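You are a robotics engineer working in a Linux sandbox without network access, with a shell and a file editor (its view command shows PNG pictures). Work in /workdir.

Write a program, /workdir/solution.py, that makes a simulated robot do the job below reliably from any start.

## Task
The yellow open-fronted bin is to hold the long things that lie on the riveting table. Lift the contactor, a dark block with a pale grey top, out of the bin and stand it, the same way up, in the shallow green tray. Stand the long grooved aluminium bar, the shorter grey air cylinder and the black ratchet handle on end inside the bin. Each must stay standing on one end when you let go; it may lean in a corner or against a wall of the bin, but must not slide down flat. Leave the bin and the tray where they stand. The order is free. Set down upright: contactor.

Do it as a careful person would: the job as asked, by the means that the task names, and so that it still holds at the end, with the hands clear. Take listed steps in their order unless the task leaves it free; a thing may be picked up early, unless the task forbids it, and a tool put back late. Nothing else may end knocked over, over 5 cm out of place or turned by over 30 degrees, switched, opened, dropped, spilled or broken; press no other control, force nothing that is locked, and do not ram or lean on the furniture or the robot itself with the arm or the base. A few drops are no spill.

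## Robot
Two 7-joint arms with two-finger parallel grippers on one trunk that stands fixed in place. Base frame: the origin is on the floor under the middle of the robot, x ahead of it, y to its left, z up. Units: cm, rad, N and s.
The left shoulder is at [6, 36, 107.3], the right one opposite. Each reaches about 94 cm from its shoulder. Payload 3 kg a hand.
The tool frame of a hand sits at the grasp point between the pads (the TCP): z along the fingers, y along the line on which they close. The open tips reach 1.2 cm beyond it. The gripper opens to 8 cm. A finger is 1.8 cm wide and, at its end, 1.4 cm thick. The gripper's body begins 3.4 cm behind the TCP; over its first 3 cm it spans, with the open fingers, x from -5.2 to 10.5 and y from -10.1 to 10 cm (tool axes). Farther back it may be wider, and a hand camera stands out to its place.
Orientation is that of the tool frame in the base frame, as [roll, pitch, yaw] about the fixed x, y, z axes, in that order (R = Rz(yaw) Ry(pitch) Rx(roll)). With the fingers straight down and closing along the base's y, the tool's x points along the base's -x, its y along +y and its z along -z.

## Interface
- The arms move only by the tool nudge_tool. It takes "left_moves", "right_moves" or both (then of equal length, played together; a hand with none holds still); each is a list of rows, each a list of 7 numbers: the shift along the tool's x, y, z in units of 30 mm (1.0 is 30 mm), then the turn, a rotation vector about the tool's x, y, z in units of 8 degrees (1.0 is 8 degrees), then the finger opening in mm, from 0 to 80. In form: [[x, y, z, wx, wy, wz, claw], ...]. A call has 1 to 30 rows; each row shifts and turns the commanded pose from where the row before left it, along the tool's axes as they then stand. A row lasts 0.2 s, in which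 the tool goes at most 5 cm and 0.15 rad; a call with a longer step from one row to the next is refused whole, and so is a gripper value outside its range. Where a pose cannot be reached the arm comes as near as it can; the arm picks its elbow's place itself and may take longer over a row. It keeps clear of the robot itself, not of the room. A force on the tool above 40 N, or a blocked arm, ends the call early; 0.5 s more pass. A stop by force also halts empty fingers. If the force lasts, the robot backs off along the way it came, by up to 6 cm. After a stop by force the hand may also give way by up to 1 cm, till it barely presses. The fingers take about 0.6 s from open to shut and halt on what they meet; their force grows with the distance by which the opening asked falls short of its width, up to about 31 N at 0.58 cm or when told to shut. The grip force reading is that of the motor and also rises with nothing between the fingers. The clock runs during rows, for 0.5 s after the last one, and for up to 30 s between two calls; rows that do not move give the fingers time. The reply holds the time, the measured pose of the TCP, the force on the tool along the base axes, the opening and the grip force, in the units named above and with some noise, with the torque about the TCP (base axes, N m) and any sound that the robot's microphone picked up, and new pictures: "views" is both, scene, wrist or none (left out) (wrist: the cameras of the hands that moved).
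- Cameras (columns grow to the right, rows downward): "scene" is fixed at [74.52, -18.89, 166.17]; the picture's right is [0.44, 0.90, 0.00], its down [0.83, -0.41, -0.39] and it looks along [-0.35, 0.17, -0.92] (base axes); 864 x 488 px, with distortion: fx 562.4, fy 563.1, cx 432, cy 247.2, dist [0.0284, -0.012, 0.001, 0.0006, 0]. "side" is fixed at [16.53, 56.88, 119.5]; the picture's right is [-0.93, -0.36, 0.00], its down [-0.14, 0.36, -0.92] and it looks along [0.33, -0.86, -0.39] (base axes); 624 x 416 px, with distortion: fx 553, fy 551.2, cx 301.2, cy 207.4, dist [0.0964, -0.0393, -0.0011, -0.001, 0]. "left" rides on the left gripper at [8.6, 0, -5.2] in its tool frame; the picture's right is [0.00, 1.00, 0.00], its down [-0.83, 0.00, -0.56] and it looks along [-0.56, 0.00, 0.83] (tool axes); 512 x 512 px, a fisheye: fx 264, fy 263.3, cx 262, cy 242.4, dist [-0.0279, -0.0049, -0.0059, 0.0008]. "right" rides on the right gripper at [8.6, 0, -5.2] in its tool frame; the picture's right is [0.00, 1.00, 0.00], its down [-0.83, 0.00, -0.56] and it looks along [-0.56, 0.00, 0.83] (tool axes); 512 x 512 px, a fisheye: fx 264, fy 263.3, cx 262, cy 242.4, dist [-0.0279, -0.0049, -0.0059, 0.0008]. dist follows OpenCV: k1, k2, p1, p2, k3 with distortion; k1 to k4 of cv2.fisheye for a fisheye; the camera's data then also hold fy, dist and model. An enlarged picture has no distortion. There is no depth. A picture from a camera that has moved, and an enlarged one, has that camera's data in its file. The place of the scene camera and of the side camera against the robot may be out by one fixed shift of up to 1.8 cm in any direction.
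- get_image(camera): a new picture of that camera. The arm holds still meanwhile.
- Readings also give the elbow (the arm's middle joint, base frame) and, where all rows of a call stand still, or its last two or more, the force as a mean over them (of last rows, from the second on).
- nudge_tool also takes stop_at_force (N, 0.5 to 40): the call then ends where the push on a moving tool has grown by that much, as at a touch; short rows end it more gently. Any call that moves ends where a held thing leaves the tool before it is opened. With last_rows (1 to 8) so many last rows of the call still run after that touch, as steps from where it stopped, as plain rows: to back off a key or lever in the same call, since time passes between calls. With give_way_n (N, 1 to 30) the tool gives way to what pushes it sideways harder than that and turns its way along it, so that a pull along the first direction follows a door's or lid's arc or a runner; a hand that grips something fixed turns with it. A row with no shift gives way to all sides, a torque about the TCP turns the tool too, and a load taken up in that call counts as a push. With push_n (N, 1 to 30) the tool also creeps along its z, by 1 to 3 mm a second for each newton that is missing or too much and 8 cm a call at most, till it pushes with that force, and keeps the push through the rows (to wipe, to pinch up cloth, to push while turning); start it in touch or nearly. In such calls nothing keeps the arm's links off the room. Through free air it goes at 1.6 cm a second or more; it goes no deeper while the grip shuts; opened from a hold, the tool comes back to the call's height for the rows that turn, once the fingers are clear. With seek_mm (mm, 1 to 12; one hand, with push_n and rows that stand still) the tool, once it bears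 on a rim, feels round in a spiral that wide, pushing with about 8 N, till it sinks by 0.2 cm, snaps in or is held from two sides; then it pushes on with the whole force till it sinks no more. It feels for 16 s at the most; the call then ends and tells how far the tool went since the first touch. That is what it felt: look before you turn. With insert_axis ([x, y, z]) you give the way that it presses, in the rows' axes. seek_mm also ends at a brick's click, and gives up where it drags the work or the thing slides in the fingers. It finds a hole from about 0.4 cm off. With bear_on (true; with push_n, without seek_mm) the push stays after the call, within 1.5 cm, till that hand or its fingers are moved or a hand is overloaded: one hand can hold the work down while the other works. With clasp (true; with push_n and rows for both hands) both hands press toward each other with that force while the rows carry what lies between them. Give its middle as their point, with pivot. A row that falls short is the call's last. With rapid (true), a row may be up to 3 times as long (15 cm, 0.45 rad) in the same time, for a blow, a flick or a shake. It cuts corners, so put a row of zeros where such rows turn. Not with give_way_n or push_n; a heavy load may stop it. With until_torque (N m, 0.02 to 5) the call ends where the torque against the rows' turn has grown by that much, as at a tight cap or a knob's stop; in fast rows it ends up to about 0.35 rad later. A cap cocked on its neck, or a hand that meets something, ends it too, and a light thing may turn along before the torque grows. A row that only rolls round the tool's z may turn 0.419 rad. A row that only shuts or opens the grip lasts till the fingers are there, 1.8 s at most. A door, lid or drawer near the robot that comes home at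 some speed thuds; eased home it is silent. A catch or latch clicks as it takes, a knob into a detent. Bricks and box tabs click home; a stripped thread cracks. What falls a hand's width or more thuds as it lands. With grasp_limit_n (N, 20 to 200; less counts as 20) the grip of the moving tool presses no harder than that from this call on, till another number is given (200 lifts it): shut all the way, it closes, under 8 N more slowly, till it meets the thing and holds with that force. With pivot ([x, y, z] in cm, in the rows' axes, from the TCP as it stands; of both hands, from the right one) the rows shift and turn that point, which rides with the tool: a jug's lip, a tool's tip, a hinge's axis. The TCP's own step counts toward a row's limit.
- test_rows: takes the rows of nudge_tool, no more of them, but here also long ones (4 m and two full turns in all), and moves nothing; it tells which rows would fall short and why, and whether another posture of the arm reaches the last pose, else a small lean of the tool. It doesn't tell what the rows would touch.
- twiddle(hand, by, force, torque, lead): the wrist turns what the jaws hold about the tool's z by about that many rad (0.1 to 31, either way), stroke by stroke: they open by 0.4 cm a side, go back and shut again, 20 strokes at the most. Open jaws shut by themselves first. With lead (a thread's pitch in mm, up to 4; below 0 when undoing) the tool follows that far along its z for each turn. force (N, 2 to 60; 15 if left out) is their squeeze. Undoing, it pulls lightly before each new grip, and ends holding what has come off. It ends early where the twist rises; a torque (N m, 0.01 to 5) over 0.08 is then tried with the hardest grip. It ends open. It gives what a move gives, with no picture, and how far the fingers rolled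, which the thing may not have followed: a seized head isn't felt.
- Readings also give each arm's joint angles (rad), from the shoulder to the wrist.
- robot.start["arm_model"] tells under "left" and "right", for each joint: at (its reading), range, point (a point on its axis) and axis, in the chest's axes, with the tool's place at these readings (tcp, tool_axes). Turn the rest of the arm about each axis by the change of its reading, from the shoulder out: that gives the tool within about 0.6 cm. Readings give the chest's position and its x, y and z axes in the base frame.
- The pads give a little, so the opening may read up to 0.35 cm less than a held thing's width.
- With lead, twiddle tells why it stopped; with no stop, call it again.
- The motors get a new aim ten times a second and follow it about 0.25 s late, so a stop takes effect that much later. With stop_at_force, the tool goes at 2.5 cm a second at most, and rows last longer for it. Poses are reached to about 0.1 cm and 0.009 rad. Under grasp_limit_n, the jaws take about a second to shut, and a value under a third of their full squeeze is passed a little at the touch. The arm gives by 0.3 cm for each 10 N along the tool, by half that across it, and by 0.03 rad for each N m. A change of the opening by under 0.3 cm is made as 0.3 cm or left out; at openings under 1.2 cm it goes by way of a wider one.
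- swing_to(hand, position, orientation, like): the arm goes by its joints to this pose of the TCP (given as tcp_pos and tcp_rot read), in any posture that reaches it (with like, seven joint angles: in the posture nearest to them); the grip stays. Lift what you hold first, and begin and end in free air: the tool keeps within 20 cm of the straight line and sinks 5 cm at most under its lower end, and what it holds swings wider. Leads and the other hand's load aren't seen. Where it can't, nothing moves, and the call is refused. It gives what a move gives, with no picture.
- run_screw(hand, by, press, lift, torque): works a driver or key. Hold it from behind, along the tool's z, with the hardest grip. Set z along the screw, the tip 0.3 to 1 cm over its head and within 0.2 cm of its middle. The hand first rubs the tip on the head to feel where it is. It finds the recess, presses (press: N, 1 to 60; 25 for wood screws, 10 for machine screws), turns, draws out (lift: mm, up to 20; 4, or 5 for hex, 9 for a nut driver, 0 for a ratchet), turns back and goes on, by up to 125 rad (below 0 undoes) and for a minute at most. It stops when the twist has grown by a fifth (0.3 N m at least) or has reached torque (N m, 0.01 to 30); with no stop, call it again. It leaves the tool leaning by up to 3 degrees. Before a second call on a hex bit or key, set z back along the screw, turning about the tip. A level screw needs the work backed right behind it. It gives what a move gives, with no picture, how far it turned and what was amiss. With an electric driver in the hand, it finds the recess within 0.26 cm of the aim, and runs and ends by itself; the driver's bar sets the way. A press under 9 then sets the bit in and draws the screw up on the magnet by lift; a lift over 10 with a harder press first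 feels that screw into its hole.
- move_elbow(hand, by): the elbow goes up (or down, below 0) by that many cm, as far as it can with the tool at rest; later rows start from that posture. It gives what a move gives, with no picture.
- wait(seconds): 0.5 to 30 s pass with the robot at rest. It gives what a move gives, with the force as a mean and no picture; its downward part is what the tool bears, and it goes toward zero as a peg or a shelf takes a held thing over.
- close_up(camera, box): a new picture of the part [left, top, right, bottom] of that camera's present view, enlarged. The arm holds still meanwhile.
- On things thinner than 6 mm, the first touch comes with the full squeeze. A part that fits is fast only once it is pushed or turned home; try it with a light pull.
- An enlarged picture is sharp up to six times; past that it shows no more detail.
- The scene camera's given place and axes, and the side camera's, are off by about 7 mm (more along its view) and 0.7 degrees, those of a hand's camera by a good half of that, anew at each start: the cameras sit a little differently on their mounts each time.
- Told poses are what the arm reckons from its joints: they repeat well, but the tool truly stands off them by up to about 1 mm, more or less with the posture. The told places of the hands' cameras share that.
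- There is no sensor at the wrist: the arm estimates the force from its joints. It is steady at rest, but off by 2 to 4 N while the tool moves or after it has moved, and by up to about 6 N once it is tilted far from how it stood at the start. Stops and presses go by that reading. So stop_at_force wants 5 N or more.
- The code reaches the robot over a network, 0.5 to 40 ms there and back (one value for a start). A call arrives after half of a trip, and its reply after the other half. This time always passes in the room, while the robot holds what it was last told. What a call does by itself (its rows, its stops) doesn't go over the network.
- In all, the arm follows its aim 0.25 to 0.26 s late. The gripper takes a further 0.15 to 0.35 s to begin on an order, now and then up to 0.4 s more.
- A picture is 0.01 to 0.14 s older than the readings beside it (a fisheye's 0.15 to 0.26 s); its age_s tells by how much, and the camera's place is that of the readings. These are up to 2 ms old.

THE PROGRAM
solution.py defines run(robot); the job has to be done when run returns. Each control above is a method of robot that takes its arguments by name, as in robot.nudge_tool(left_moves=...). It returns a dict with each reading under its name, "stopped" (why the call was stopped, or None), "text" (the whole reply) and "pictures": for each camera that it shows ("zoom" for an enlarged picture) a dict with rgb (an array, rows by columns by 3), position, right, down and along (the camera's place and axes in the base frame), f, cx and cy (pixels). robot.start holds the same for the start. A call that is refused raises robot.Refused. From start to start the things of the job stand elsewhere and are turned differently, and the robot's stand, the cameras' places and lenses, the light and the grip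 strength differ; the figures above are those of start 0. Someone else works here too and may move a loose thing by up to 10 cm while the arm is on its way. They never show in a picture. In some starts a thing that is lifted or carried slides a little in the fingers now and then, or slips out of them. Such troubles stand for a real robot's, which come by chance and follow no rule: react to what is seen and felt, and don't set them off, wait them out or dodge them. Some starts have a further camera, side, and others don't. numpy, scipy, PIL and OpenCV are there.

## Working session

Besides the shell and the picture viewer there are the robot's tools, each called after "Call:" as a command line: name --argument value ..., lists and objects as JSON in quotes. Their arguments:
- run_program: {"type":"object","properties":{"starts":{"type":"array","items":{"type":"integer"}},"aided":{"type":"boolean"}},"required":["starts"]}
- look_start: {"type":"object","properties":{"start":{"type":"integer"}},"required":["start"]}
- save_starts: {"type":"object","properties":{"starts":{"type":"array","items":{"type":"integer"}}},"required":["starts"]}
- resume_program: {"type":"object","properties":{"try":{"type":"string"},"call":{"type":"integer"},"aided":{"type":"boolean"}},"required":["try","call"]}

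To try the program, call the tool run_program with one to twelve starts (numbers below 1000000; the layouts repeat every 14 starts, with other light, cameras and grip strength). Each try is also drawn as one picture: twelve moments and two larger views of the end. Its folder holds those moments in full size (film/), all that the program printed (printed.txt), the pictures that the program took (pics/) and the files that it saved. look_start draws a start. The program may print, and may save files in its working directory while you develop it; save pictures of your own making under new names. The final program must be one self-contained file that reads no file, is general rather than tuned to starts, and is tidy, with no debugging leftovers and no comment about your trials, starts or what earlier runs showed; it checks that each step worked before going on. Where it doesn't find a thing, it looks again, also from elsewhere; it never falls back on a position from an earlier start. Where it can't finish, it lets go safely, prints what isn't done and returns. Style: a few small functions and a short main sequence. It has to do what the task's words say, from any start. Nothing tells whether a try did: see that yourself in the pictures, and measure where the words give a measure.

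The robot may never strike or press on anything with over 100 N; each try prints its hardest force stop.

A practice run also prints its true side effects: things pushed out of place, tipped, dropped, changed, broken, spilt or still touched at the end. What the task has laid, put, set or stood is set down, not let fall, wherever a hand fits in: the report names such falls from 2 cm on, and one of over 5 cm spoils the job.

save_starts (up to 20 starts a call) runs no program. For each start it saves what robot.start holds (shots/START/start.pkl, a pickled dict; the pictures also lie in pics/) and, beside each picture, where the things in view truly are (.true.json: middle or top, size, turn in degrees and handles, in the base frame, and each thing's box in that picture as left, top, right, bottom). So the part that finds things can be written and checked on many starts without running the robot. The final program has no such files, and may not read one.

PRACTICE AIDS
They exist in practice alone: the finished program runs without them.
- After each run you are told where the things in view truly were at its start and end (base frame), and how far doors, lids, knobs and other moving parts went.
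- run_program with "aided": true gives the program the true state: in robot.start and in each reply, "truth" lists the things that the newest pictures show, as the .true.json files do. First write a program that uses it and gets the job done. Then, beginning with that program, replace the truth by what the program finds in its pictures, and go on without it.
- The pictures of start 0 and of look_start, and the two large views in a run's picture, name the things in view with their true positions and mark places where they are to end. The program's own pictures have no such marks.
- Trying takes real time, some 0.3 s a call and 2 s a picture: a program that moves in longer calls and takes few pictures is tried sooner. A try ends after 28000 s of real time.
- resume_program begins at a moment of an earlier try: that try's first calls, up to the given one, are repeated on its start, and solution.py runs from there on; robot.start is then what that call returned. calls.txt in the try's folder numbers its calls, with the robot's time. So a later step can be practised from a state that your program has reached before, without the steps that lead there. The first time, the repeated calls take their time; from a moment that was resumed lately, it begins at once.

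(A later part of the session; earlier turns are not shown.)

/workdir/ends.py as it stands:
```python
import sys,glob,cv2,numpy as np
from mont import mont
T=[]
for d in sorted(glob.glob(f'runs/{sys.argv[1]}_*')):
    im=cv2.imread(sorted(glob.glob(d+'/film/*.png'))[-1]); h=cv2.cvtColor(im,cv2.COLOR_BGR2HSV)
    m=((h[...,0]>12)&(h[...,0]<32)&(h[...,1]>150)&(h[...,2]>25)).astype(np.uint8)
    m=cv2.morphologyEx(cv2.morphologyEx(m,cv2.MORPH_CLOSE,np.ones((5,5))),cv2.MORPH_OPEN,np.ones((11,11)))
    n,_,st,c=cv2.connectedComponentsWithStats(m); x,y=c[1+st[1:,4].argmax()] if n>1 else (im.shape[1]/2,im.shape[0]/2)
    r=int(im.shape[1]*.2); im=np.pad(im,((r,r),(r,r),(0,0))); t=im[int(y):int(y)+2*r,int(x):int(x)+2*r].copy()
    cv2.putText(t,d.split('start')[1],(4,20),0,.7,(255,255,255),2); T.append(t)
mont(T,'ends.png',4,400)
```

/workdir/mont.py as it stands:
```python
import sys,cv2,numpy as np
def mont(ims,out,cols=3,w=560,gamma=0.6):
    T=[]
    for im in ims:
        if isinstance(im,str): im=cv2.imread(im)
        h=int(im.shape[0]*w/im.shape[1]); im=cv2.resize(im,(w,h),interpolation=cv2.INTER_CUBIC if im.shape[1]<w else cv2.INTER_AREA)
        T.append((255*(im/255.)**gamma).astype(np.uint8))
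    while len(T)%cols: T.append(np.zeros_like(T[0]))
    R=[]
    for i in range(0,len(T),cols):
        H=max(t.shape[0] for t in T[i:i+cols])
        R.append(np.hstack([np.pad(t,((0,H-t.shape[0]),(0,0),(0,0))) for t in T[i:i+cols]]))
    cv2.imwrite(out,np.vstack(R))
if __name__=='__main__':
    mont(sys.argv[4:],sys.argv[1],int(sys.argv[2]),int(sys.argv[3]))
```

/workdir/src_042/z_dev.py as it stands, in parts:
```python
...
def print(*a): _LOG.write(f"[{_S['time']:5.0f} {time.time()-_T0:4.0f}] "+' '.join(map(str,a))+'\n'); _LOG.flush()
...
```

Call:
run_program --starts '[160,161,162,163,164,165,166,167,168,169,170,171]'

```text
start 160: the program ran to its end; ended at 238 s after 107 calls; force stops 0; side effects: none; picture: runs/042_start160/film.png
truly, at the start (base frame, cm): contactor middle [69.1, 8.3, 79.0], turned -135.0 degrees; done tray top [57.1, -20.8, 75.3], turned 40.0 degrees; air cylinder middle [32.5, -9.0, 76.3], turned -110.0 degrees; profile offcut middle [63.4, 24.9, 76.5], turned -154.0 degrees; ratchet handle middle [46.4, 1.4, 76.1], turned -163.0 degrees; finished parts tray middle [57.1, -20.8, 76.8], turned 40.0 degrees; spin riveter air valve middle [64.1, -39.1, 81.1], turned to 0.0 degrees (shut 0.0, open 90.0); stacking bin middle [70.5, 6.9, 81.2], turned -135.0 degrees; spin riveter peening head middle [89.8, -45.9, 98.9], slid to 0.0 (shut 0.0, open 6.0)
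truly, at the end (base frame, cm): contactor middle [57.3, -20.7, 78.9], turned 160.0 degrees; done tray top [57.1, -20.8, 75.3], turned 40.0 degrees; air cylinder middle [66.5, 10.7, 81.4], turned -135.0 degrees; bin top [70.5, 6.9, 75.4], turned -135.0 degrees; profile offcut middle [72.2, 0.5, 84.3], turned 44.0 degrees; ratchet handle middle [69.4, 5.4, 83.2], turned -136.0 degrees; spin riveter air valve middle [64.1, -39.1, 81.1], turned to 0.0 degrees (shut 0.0, open 90.0)
truly, parts that move: spin riveter air valve turns from 0 (shut) to 90 (open) degrees: 0 at the start, 0 to 0 on the way, 0 at the end; spin riveter peening head slides from 0 (shut) to 60 (open) mm: 0 at the start, 0 to 0 on the way, 0 at the end; spin riveter loading slide slides from 0 (shut) to 140 (open) mm: 0 at the start, 0 to 0 on the way, 0 at the end

start 161: the program ran to its end; ended at 277 s after 110 calls; force stops 0; side effects: none; picture: runs/042_start161/film.png
truly, at the start (base frame, cm): contactor middle [67.1, 6.3, 79.0], turned -135.0 degrees; done tray top [53.7, -16.4, 75.3], turned 47.0 degrees; air cylinder middle [31.0, -8.3, 76.3], turned 115.0 degrees; bin top [68.5, 4.9, 75.4], turned -135.0 degrees; profile offcut middle [50.9, 13.4, 76.5], turned -122.0 degrees; ratchet handle middle [41.0, -0.5, 76.1], turned 111.0 degrees; stacking bin middle [68.5, 4.9, 81.2], turned -135.0 degrees; finished parts tray middle [53.7, -16.4, 76.8], turned 47.0 degrees; insulating tape middle [80.5, 16.9, 75.9], turned -135.0 degrees; spin riveter air valve middle [64.1, -39.1, 81.1], turned to 0.0 degrees (shut 0.0, open 90.0)
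truly, at the end (base frame, cm): contactor middle [53.2, -16.5, 78.9], turned -132.0 degrees; done tray top [53.7, -16.4, 75.3], turned 47.0 degrees; air cylinder middle [64.3, 8.9, 81.4], turned -135.0 degrees; bin top [68.5, 4.9, 75.4], turned -135.0 degrees; profile offcut middle [74.6, 3.2, 84.3], turned 51.0 degrees; ratchet handle middle [69.8, 6.2, 83.2], turned 51.0 degrees; spin riveter air valve middle [64.1, -39.1, 81.1], turned to 0.0 degrees (shut 0.0, open 90.0)
truly, parts that move: spin riveter air valve turns from 0 (shut) to 90 (open) degrees: 0 at the start, 0 to 0 on the way, 0 at the end

start 162: the program ran to its end; ended at 272 s after 118 calls; force stops 0; side effects: none; picture: runs/042_start162/film.png
truly, at the start (base frame, cm): contactor middle [79.6, 11.7, 79.0], turned -135.0 degrees; done tray top [63.3, -20.7, 75.3], turned 70.0 degrees; air cylinder middle [40.8, -16.6, 76.3], turned -17.0 degrees; profile offcut middle [67.2, 21.3, 76.5], turned -135.0 degrees; ratchet handle middle [64.5, 2.7, 76.1], turned -117.0 degrees; finished parts tray middle [63.3, -20.7, 76.8], turned 70.0 degrees; spin riveter air valve middle [67.6, -42.7, 81.1], turned to 0.0 degrees (shut 0.0, open 90.0); stacking bin middle [81.0, 10.3, 81.2], turned -135.0 degrees
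truly, at the end (base frame, cm): contactor middle [63.8, -20.9, 78.9], turned 160.0 degrees; done tray top [63.3, -20.7, 75.3], turned 69.0 degrees; air cylinder middle [76.8, 14.1, 81.4], turned -135.0 degrees; bin top [81.0, 10.3, 75.4], turned -135.0 degrees; profile offcut middle [82.6, 3.9, 84.3], turned -136.0 degrees; ratchet handle middle [79.9, 8.6, 83.2], turned -136.0 degrees; spin riveter air valve middle [67.6, -42.7, 81.1], turned to 0.0 degrees (shut 0.0, open 90.0)
truly, parts that move: spin riveter air valve turns from 0 (shut) to 90 (open) degrees: 0 at the start, 0 to 0 on the way, 0 at the end; spin riveter loading slide slides from 0 (shut) to 140 (open) mm: 0 at the start, 0 to 0 on the way, 0 at the end; spin riveter peening head slides from 0 (shut) to 60 (open) mm: 0 at the start, 0 to 0 on the way, 0 at the end

start 163: the program ran to its end; ended at 364 s after 144 calls; force stops 0; side effects: none; picture: runs/042_start163/film.png
truly, at the start (base frame, cm): contactor middle [77.5, 9.6, 79.0], turned -135.0 degrees; done tray top [61.0, -23.2, 75.3], turned 55.0 degrees; air cylinder middle [43.6, -20.2, 76.3], turned 22.0 degrees; profile offcut middle [67.3, 21.4, 76.5], turned -140.0 degrees; ratchet handle middle [57.6, -1.2, 76.1], turned -105.0 degrees; spin riveter air valve middle [67.6, -42.7, 81.1], turned to 0.0 degrees (shut 0.0, open 90.0); finished parts tray middle [61.0, -23.2, 76.8], turned 55.0 degrees; stacking bin middle [78.9, 8.2, 81.2], turned -135.0 degrees; spin riveter peening head middle [93.3, -49.5, 98.9], slid to 0.0 (shut 0.0, open 6.0); spin riveter loading slide middle [92.2, -50.6, 79.7], slid to 0.0 (shut 0.0, open 14.0)
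truly, at the end (base frame, cm): contactor middle [61.1, -23.2, 78.9], turned 176.0 degrees; done tray top [61.0, -23.2, 75.3], turned 55.0 degrees; air cylinder middle [74.9, 12.3, 81.4], turned -135.0 degrees; bin top [79.2, 8.0, 75.4], turned -135.0 degrees; profile offcut middle [85.2, 6.4, 84.3], turned 69.0 degrees; ratchet handle middle [77.8, 6.4, 83.2], turned 70.0 degrees; spin riveter air valve middle [67.6, -42.7, 81.1], turned to 0.0 degrees (shut 0.0, open 90.0)
truly, parts that move: spin riveter air valve turns from 0 (shut) to 90 (open) degrees: 0 at the start, 0 to 0 on the way, 0 at the end; spin riveter peening head slides from 0 (shut) to 60 (open) mm: 0 at the start, 0 to 0 on the way, 0 at the end; spin riveter loading slide slides from 0 (shut) to 140 (open) mm: 0 at the start, 0 to 0 on the way, 0 at the end

start 164: the program ran to its end; ended at 470 s after 170 calls; force stops 0; side effects: none; picture: runs/042_start164/film.png
truly, at the start (base frame, cm): contactor middle [73.5, 5.7, 79.0], turned -135.0 degrees; done tray top [61.1, -21.3, 75.3], turned -158.0 degrees; air cylinder middle [48.1, -17.4, 76.3], turned 33.0 degrees; bin top [75.0, 4.3, 75.4], turned -135.0 degrees; profile offcut middle [77.7, 27.4, 76.5], turned 139.0 degrees; ratchet handle middle [52.8, -4.5, 76.1], turned 47.0 degrees; finished parts tray middle [61.1, -21.3, 76.8], turned -158.0 degrees; spin riveter air valve middle [71.2, -39.1, 81.1], turned to 0.0 degrees (shut 0.0, open 90.0); stacking bin middle [75.0, 4.3, 81.2], turned -135.0 degrees; insulating tape middle [87.0, 16.3, 75.9], turned -135.0 degrees
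truly, at the end (base frame, cm): contactor middle [61.0, -21.6, 78.9], turned 173.0 degrees; done tray top [61.1, -21.3, 75.3], turned -158.0 degrees; air cylinder middle [71.0, 8.1, 81.4], turned -135.0 degrees; bin top [75.0, 4.3, 75.4], turned -135.0 degrees; profile offcut middle [81.2, 2.6, 84.3], turned 47.0 degrees; ratchet handle middle [76.4, 5.3, 83.2], turned 47.0 degrees
truly, parts that move: spin riveter air valve turns from 0 (shut) to 90 (open) degrees: 0 at the start, 0 to 0 on the way, 0 at the end; spin riveter loading slide slides from 0 (shut) to 140 (open) mm: 0 at the start, 0 to 0 on the way, 0 at the end; spin riveter peening head slides from 0 (shut) to 60 (open) mm: 0 at the start, 0 to 0 on the way, 0 at the end
Starting the step again: the cylinder has to be taken another way

start 165: the program ran to its end; ended at 555 s after 179 calls; force stops 0; side effects: none; picture: runs/042_start165/film.png
truly, at the start (base frame, cm): contactor middle [63.6, -4.2, 79.0], turned -135.0 degrees; done tray top [55.8, -32.0, 75.3], turned 43.0 degrees; air cylinder middle [35.6, -24.2, 76.3], turned -45.0 degrees; bin top [65.1, -5.6, 75.4], turned -135.0 degrees; profile offcut middle [46.5, -5.3, 76.5], turned 150.0 degrees; ratchet handle middle [36.9, -14.3, 76.1], turned 109.0 degrees; stacking bin middle [65.1, -5.6, 81.2], turned -135.0 degrees; insulating tape middle [77.1, 6.4, 75.9], turned -135.0 degrees; spin riveter air valve middle [64.1, -46.2, 81.1], turned to 0.0 degrees (shut 0.0, open 90.0); finished parts tray middle [55.8, -32.0, 76.8], turned 43.0 degrees
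truly, at the end (base frame, cm): contactor middle [56.5, -31.6, 78.9], turned 134.0 degrees; done tray top [55.8, -32.0, 75.3], turned 43.0 degrees; air cylinder middle [61.3, -1.9, 81.4], turned -132.0 degrees; bin top [65.1, -5.6, 75.4], turned -135.0 degrees; profile offcut middle [66.6, -11.9, 84.3], turned -142.0 degrees; ratchet handle middle [66.1, -4.4, 83.2], turned -143.0 degrees; spin riveter air valve middle [64.1, -46.2, 81.1], turned to 0.0 degrees (shut 0.0, open 90.0); finished parts tray middle [55.8, -32.0, 76.8], turned 43.0 degrees
truly, parts that move: spin riveter air valve turns from 0 (shut) to 90 (open) degrees: 0 at the start, 0 to 0 on the way, 0 at the end; spin riveter loading slide slides from 0 (shut) to 140 (open) mm: 0 at the start, 0 to 0 on the way, 0 at the end; spin riveter peening head slides from 0 (shut) to 60 (open) mm: 0 at the start, 0 to 0 on the way, 0 at the end
Starting the step again: the cylinder has to be taken another way
Starting the step again: the cylinder slipped out
Starting the step again: the cylinder slipped out

start 166: the program ran to its end; ended at 295 s after 127 calls; force stops 0; side effects: none; picture: runs/042_start166/film.png
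truly, at the start (base frame, cm): contactor middle [72.5, 11.8, 79.0], turned -135.0 degrees; done tray top [54.9, -23.0, 75.3], turned 26.0 degrees; air cylinder middle [34.5, -6.1, 76.3], turned 143.0 degrees; profile offcut middle [56.7, 16.7, 76.5], turned -130.0 degrees; ratchet handle middle [44.4, 2.2, 76.1], turned 157.0 degrees; finished parts tray middle [54.9, -23.0, 76.8], turned 26.0 degrees; spin riveter air valve middle [60.6, -42.7, 81.1], turned to 0.0 degrees (shut 0.0, open 90.0); stacking bin middle [74.0, 10.3, 81.2], turned -135.0 degrees
truly, at the end (base frame, cm): contactor middle [55.0, -23.2, 78.9], turned 146.0 degrees; done tray top [54.9, -23.0, 75.3], turned 26.0 degrees; air cylinder middle [70.1, 14.3, 81.4], turned -135.0 degrees; bin top [74.0, 10.3, 75.4], turned -135.0 degrees; profile offcut middle [80.2, 8.6, 84.3], turned 49.0 degrees; ratchet handle middle [73.0, 8.9, 83.2], turned 50.0 degrees; spin riveter air valve middle [60.6, -42.7, 81.1], turned to 0.0 degrees (shut 0.0, open 90.0)
truly, parts that move: spin riveter air valve turns from 0 (shut) to 90 (open) degrees: 0 at the start, 0 to 0 on the way, 0 at the end; spin riveter loading slide slides from 0 (shut) to 140 (open) mm: 0 at the start, 0 to 0 on the way, 0 at the end; spin riveter peening head slides from 0 (shut) to 60 (open) mm: 0 at the start, 0 to 0 on the way, 0 at the end

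start 167: the program ran to its end; ended at 319 s after 141 calls; force stops 0; side effects: none; picture: runs/042_start167/film.png
truly, at the start (base frame, cm): contactor middle [71.8, 14.0, 79.0], turned -90.0 degrees; done tray top [80.6, -7.1, 75.3], turned 93.0 degrees; air cylinder middle [51.8, -3.9, 76.3], turned -51.0 degrees; bin top [73.8, 14.0, 75.4], turned -90.0 degrees; profile offcut middle [51.9, 18.9, 76.5], turned -73.0 degrees; ratchet handle middle [59.0, -20.9, 76.1], turned -46.0 degrees; finished parts tray middle [80.6, -7.1, 76.8], turned 93.0 degrees; insulating tape middle [73.8, 31.0, 75.9], turned -90.0 degrees; stacking bin middle [73.8, 14.0, 81.2], turned -90.0 degrees
truly, at the end (base frame, cm): contactor middle [80.5, -6.9, 78.9], turned -177.0 degrees; done tray top [80.6, -7.1, 75.3], turned 93.0 degrees; air cylinder middle [68.0, 13.8, 81.4], turned -90.0 degrees; bin top [73.8, 14.0, 75.4], turned -90.0 degrees; profile offcut middle [79.5, 17.0, 84.3], turned -73.0 degrees; ratchet handle middle [73.8, 12.2, 83.2], turned 107.0 degrees
truly, parts that move: spin riveter air valve turns from 0 (shut) to 90 (open) degrees: 0 at the start, 0 to 0 on the way, 0 at the end; spin riveter loading slide slides from 0 (shut) to 140 (open) mm: 0 at the start, 0 to 0 on the way, 0 at the end; spin riveter peening head slides from 0 (shut) to 60 (open) mm: 0 at the start, 0 to 0 on the way, 0 at the end
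Starting the step again: the contactor has to be taken another way

start 168: the program ran to its end; ended at 365 s after 148 calls; force stops 0; side effects: none; picture: runs/042_start168/film.png
truly, at the start (base frame, cm): contactor middle [68.4, 0.5, 79.0], turned -135.0 degrees; done tray top [57.3, -26.3, 75.3], turned -63.0 degrees; air cylinder middle [37.8, -17.1, 76.3], turned 151.0 degrees; bin top [69.8, -0.9, 75.4], turned -135.0 degrees; profile offcut middle [56.0, 10.1, 76.5], turned -135.0 degrees; ratchet handle middle [41.1, -10.7, 76.1], turned -49.0 degrees; finished parts tray middle [57.3, -26.3, 76.8], turned -63.0 degrees; spin riveter air valve middle [64.1, -46.2, 81.1], turned to 0.0 degrees (shut 0.0, open 90.0); stacking bin middle [69.8, -0.9, 81.2], turned -135.0 degrees; insulating tape middle [81.8, 11.1, 75.9], turned -135.0 degrees; spin riveter peening head middle [89.8, -53.0, 98.9], slid to 0.0 (shut 0.0, open 6.0)
truly, at the end (base frame, cm): contactor middle [57.5, -26.5, 78.9], turned -63.0 degrees; done tray top [57.3, -26.3, 75.3], turned -63.0 degrees; air cylinder middle [65.6, 3.1, 81.4], turned -135.0 degrees; bin top [69.8, -0.9, 75.4], turned -135.0 degrees; profile offcut middle [71.4, -7.2, 84.3], turned -140.0 degrees; ratchet handle middle [68.6, -2.2, 83.2], turned -140.0 degrees; spin riveter air valve middle [64.1, -46.2, 81.1], turned to 0.0 degrees (shut 0.0, open 90.0)
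truly, parts that move: spin riveter air valve turns from 0 (shut) to 90 (open) degrees: 0 at the start, 0 to 0 on the way, 0 at the end; spin riveter peening head slides from 0 (shut) to 60 (open) mm: 0 at the start, 0 to 0 on the way, 0 at the end; spin riveter loading slide slides from 0 (shut) to 140 (open) mm: 0 at the start, 0 to 0 on the way, 0 at the end

start 169: the program ran to its end; ended at 327 s after 143 calls; force stops 0; side effects: none; picture: runs/042_start169/film.png
truly, at the start (base frame, cm): contactor middle [75.0, 14.2, 79.0], turned -135.0 degrees; done tray top [62.1, -10.6, 75.3], turned -143.0 degrees; air cylinder middle [38.1, -6.3, 76.3], turned -115.0 degrees; bin top [76.4, 12.8, 75.4], turned -135.0 degrees; profile offcut middle [60.6, 22.3, 76.5], turned -125.0 degrees; ratchet handle middle [50.5, 2.1, 76.1], turned -47.0 degrees; finished parts tray middle [62.1, -10.6, 76.8], turned -143.0 degrees; spin riveter air valve middle [64.1, -39.1, 81.1], turned to 0.0 degrees (shut 0.0, open 90.0); stacking bin middle [76.4, 12.8, 81.2], turned -135.0 degrees; spin riveter peening head middle [89.8, -45.9, 98.9], slid to 0.0 (shut 0.0, open 6.0); insulating tape middle [88.5, 24.8, 75.9], turned -135.0 degrees
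truly, at the end (base frame, cm): contactor middle [62.2, -10.4, 78.9], turned -143.0 degrees; done tray top [62.1, -10.6, 75.3], turned -143.0 degrees; air cylinder middle [72.2, 16.9, 81.4], turned -134.0 degrees; bin top [76.4, 12.8, 75.4], turned -135.0 degrees; profile offcut middle [77.8, 6.8, 84.3], turned -141.0 degrees; ratchet handle middle [75.1, 11.4, 83.2], turned -142.0 degrees; spin riveter air valve middle [64.1, -39.1, 81.1], turned to 0.0 degrees (shut 0.0, open 90.0)
truly, parts that move: spin riveter air valve turns from 0 (shut) to 90 (open) degrees: 0 at the start, 0 to 0 on the way, 0 at the end; spin riveter peening head slides from 0 (shut) to 60 (open) mm: 0 at the start, 0 to 0 on the way, 0 at the end

start 170: the program ran to its end; ended at 270 s after 111 calls; force stops 0; side effects: none; picture: runs/042_start170/film.png
truly, at the start (base frame, cm): contactor middle [66.3, 10.1, 79.0], turned -135.0 degrees; done tray top [60.5, -15.1, 75.3], turned 34.0 degrees; air cylinder middle [41.8, -18.9, 76.3], turned 117.0 degrees; profile offcut middle [53.9, 19.6, 76.5], turned -135.0 degrees; ratchet handle middle [36.6, -0.5, 76.1], turned 32.0 degrees; spin riveter air valve middle [60.6, -42.7, 81.1], turned to 0.0 degrees (shut 0.0, open 90.0); stacking bin middle [67.7, 8.6, 81.2], turned -135.0 degrees; finished parts tray middle [60.5, -15.1, 76.8], turned 34.0 degrees; spin riveter peening head middle [86.3, -49.5, 98.9], slid to 0.0 (shut 0.0, open 6.0); insulating tape middle [79.8, 20.7, 75.9], turned -135.0 degrees; spin riveter loading slide middle [85.1, -50.6, 79.7], slid to 0.0 (shut 0.0, open 14.0)
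truly, at the end (base frame, cm): contactor middle [60.5, -15.1, 78.9], turned 154.0 degrees; done tray top [60.5, -15.1, 75.3], turned 34.0 degrees; air cylinder middle [63.6, 13.0, 81.4], turned -135.0 degrees; bin top [67.7, 8.6, 75.4], turned -135.0 degrees; profile offcut middle [69.2, 2.6, 84.3], turned -141.0 degrees; ratchet handle middle [66.7, 7.2, 83.2], turned -142.0 degrees; spin riveter air valve middle [60.6, -42.7, 81.1], turned to 0.0 degrees (shut 0.0, open 90.0)
truly, parts that move: spin riveter air valve turns from 0 (shut) to 90 (open) degrees: 0 at the start, 0 to 0 on the way, 0 at the end; spin riveter peening head slides from 0 (shut) to 60 (open) mm: 0 at the start, 0 to 0 on the way, 0 at the end; spin riveter loading slide slides from 0 (shut) to 140 (open) mm: 0 at the start, 0 to 0 on the way, 0 at the end

start 171: the program ran to its end; ended at 330 s after 133 calls; force stops 0; side effects: none; picture: runs/042_start171/film.png
truly, at the start (base frame, cm): contactor middle [56.1, 11.8, 79.0], turned -45.0 degrees; done tray top [76.4, 6.4, 75.3], turned -140.0 degrees; air cylinder middle [78.1, -17.8, 76.3], turned 44.0 degrees; bin top [57.5, 13.2, 75.4], turned -45.0 degrees; profile offcut middle [43.4, 4.4, 76.5], turned 146.0 degrees; ratchet handle middle [67.6, -11.8, 76.1], turned -127.0 degrees; stacking bin middle [57.5, 13.2, 81.2], turned -45.0 degrees; insulating tape middle [45.5, 25.2, 75.9], turned -45.0 degrees; finished parts tray middle [76.4, 6.4, 76.8], turned -140.0 degrees
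truly, at the end (base frame, cm): contactor middle [76.5, 6.5, 78.9], turned -80.0 degrees; done tray top [76.4, 6.4, 75.3], turned -140.0 degrees; air cylinder middle [53.5, 9.1, 81.4], turned -45.0 degrees; bin top [57.5, 13.2, 75.4], turned -45.0 degrees; profile offcut middle [59.2, 19.1, 84.3], turned 141.0 degrees; ratchet handle middle [56.2, 14.5, 83.2], turned 142.0 degrees; insulating tape middle [45.5, 25.2, 75.9], turned -45.0 degrees
truly, parts that move: spin riveter air valve turns from 0 (shut) to 90 (open) degrees: 0 at the start, 0 to 0 on the way, 0 at the end; spin riveter loading slide slides from 0 (shut) to 140 (open) mm: 0 at the start, 0 to 0 on the way, 0 at the end; spin riveter peening head slides from 0 (shut) to 60 (open) mm: 0 at the start, 0 to 0 on the way, 0 at the end
```

```bash
cd /workdir && python3 ends.py 042 && python3 - <<'P'
import numpy as np
# start: bin x,y,yaw, cylinder, bar, ratchet, tray x,y,yaw, contactor
D={160:((70.5,6.9,-135),(66.5,10.7),(72.2,.5),(69.4,5.4),(57.1,-20.8,40),(57.3,-20.7)),
161:((68.5,4.9,-135),(64.3,8.9),(74.6,3.2),(69.8,6.2),(53.7,-16.4,47),(53.2,-16.5)),
162:((81,10.3,-135),(76.8,14.1),(82.6,3.9),(79.9,8.6),(63.3,-20.7,69),(63.8,-20.9)),
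163:((79.2,8,-135),(74.9,12.3),(85.2,6.4),(77.8,6.4),(61,-23.2,55),(61.1,-23.2)),
164:((75,4.3,-135),(71,8.1),(81.2,2.6),(76.4,5.3),(61.1,-21.3,-158),(61,-21.6)),
165:((65.1,-5.6,-135),(61.3,-1.9),(66.6,-11.9),(66.1,-4.4),(55.8,-32,43),(56.5,-31.6)),
166:((74,10.3,-135),(70.1,14.3),(80.2,8.6),(73,8.9),(54.9,-23,26),(55,-23.2)),
167:((73.8,14,-90),(68,13.8),(79.5,17),(73.8,12.2),(80.6,-7.1,93),(80.5,-6.9)),
168:((69.8,-.9,-135),(65.6,3.1),(71.4,-7.2),(68.6,-2.2),(57.3,-26.3,-63),(57.5,-26.5)),
169:((76.4,12.8,-135),(72.2,16.9),(77.8,6.8),(75.1,11.4),(62.1,-10.6,-143),(62.2,-10.4)),
170:((67.7,8.6,-135),(63.6,13),(69.2,2.6),(66.7,7.2),(60.5,-15.1,34),(60.5,-15.1)),
171:((57.5,13.2,-45),(53.5,9.1),(59.2,19.1),(56.2,14.5),(76.4,6.4,-140),(76.5,6.5))}
def loc(f,p):
    a=np.radians(f[2]); d=np.subtract(p,f[:2]); return np.round([d@(np.cos(a),np.sin(a)),d@(-np.sin(a),np.cos(a))],1).tolist()
for s,(b,c,r,t,tr,k) in D.items(): print(s,'cyl',loc(b,c),'bar',loc(b,r),'rat',loc(b,t),'con',loc(tr,k))
P
grep -il "fall\|fell\|drop" runs/042_*/printed.txt; cmp solution.py runs/042_start171/solution.py && echo same
```

```text
160 cyl [0.1, -5.5] bar [3.3, 5.7] rat [1.8, 0.3] con [0.2, -0.1]
161 cyl [0.1, -5.8] bar [-3.1, 5.5] rat [-1.8, -0.0] con [-0.4, 0.3]
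162 cyl [0.3, -5.7] bar [3.4, 5.7] rat [2.0, 0.4] con [-0.0, -0.5]
163 cyl [-0.0, -6.1] bar [-3.1, 5.4] rat [2.1, 0.1] con [0.1, -0.1]
164 cyl [0.1, -5.5] bar [-3.2, 5.6] rat [-1.7, 0.3] con [0.2, 0.2]
165 cyl [0.1, -5.3] bar [3.4, 5.5] rat [-1.6, -0.1] con [0.8, -0.2]
166 cyl [-0.1, -5.6] bar [-3.2, 5.6] rat [1.7, 0.3] con [0.0, -0.2]
167 cyl [0.2, -5.8] bar [-3.0, 5.7] rat [1.8, -0.0] con [0.2, 0.1]
168 cyl [0.1, -5.8] bar [3.3, 5.6] rat [1.8, 0.1] con [0.3, 0.1]
169 cyl [0.1, -5.9] bar [3.3, 5.2] rat [1.9, 0.1] con [-0.2, -0.1]
170 cyl [-0.2, -6.0] bar [3.2, 5.3] rat [1.7, 0.3] con [0.0, 0.0]
171 cyl [0.1, -5.7] bar [-3.0, 5.4] rat [-1.8, 0.0] con [-0.1, -0.0]
same
```

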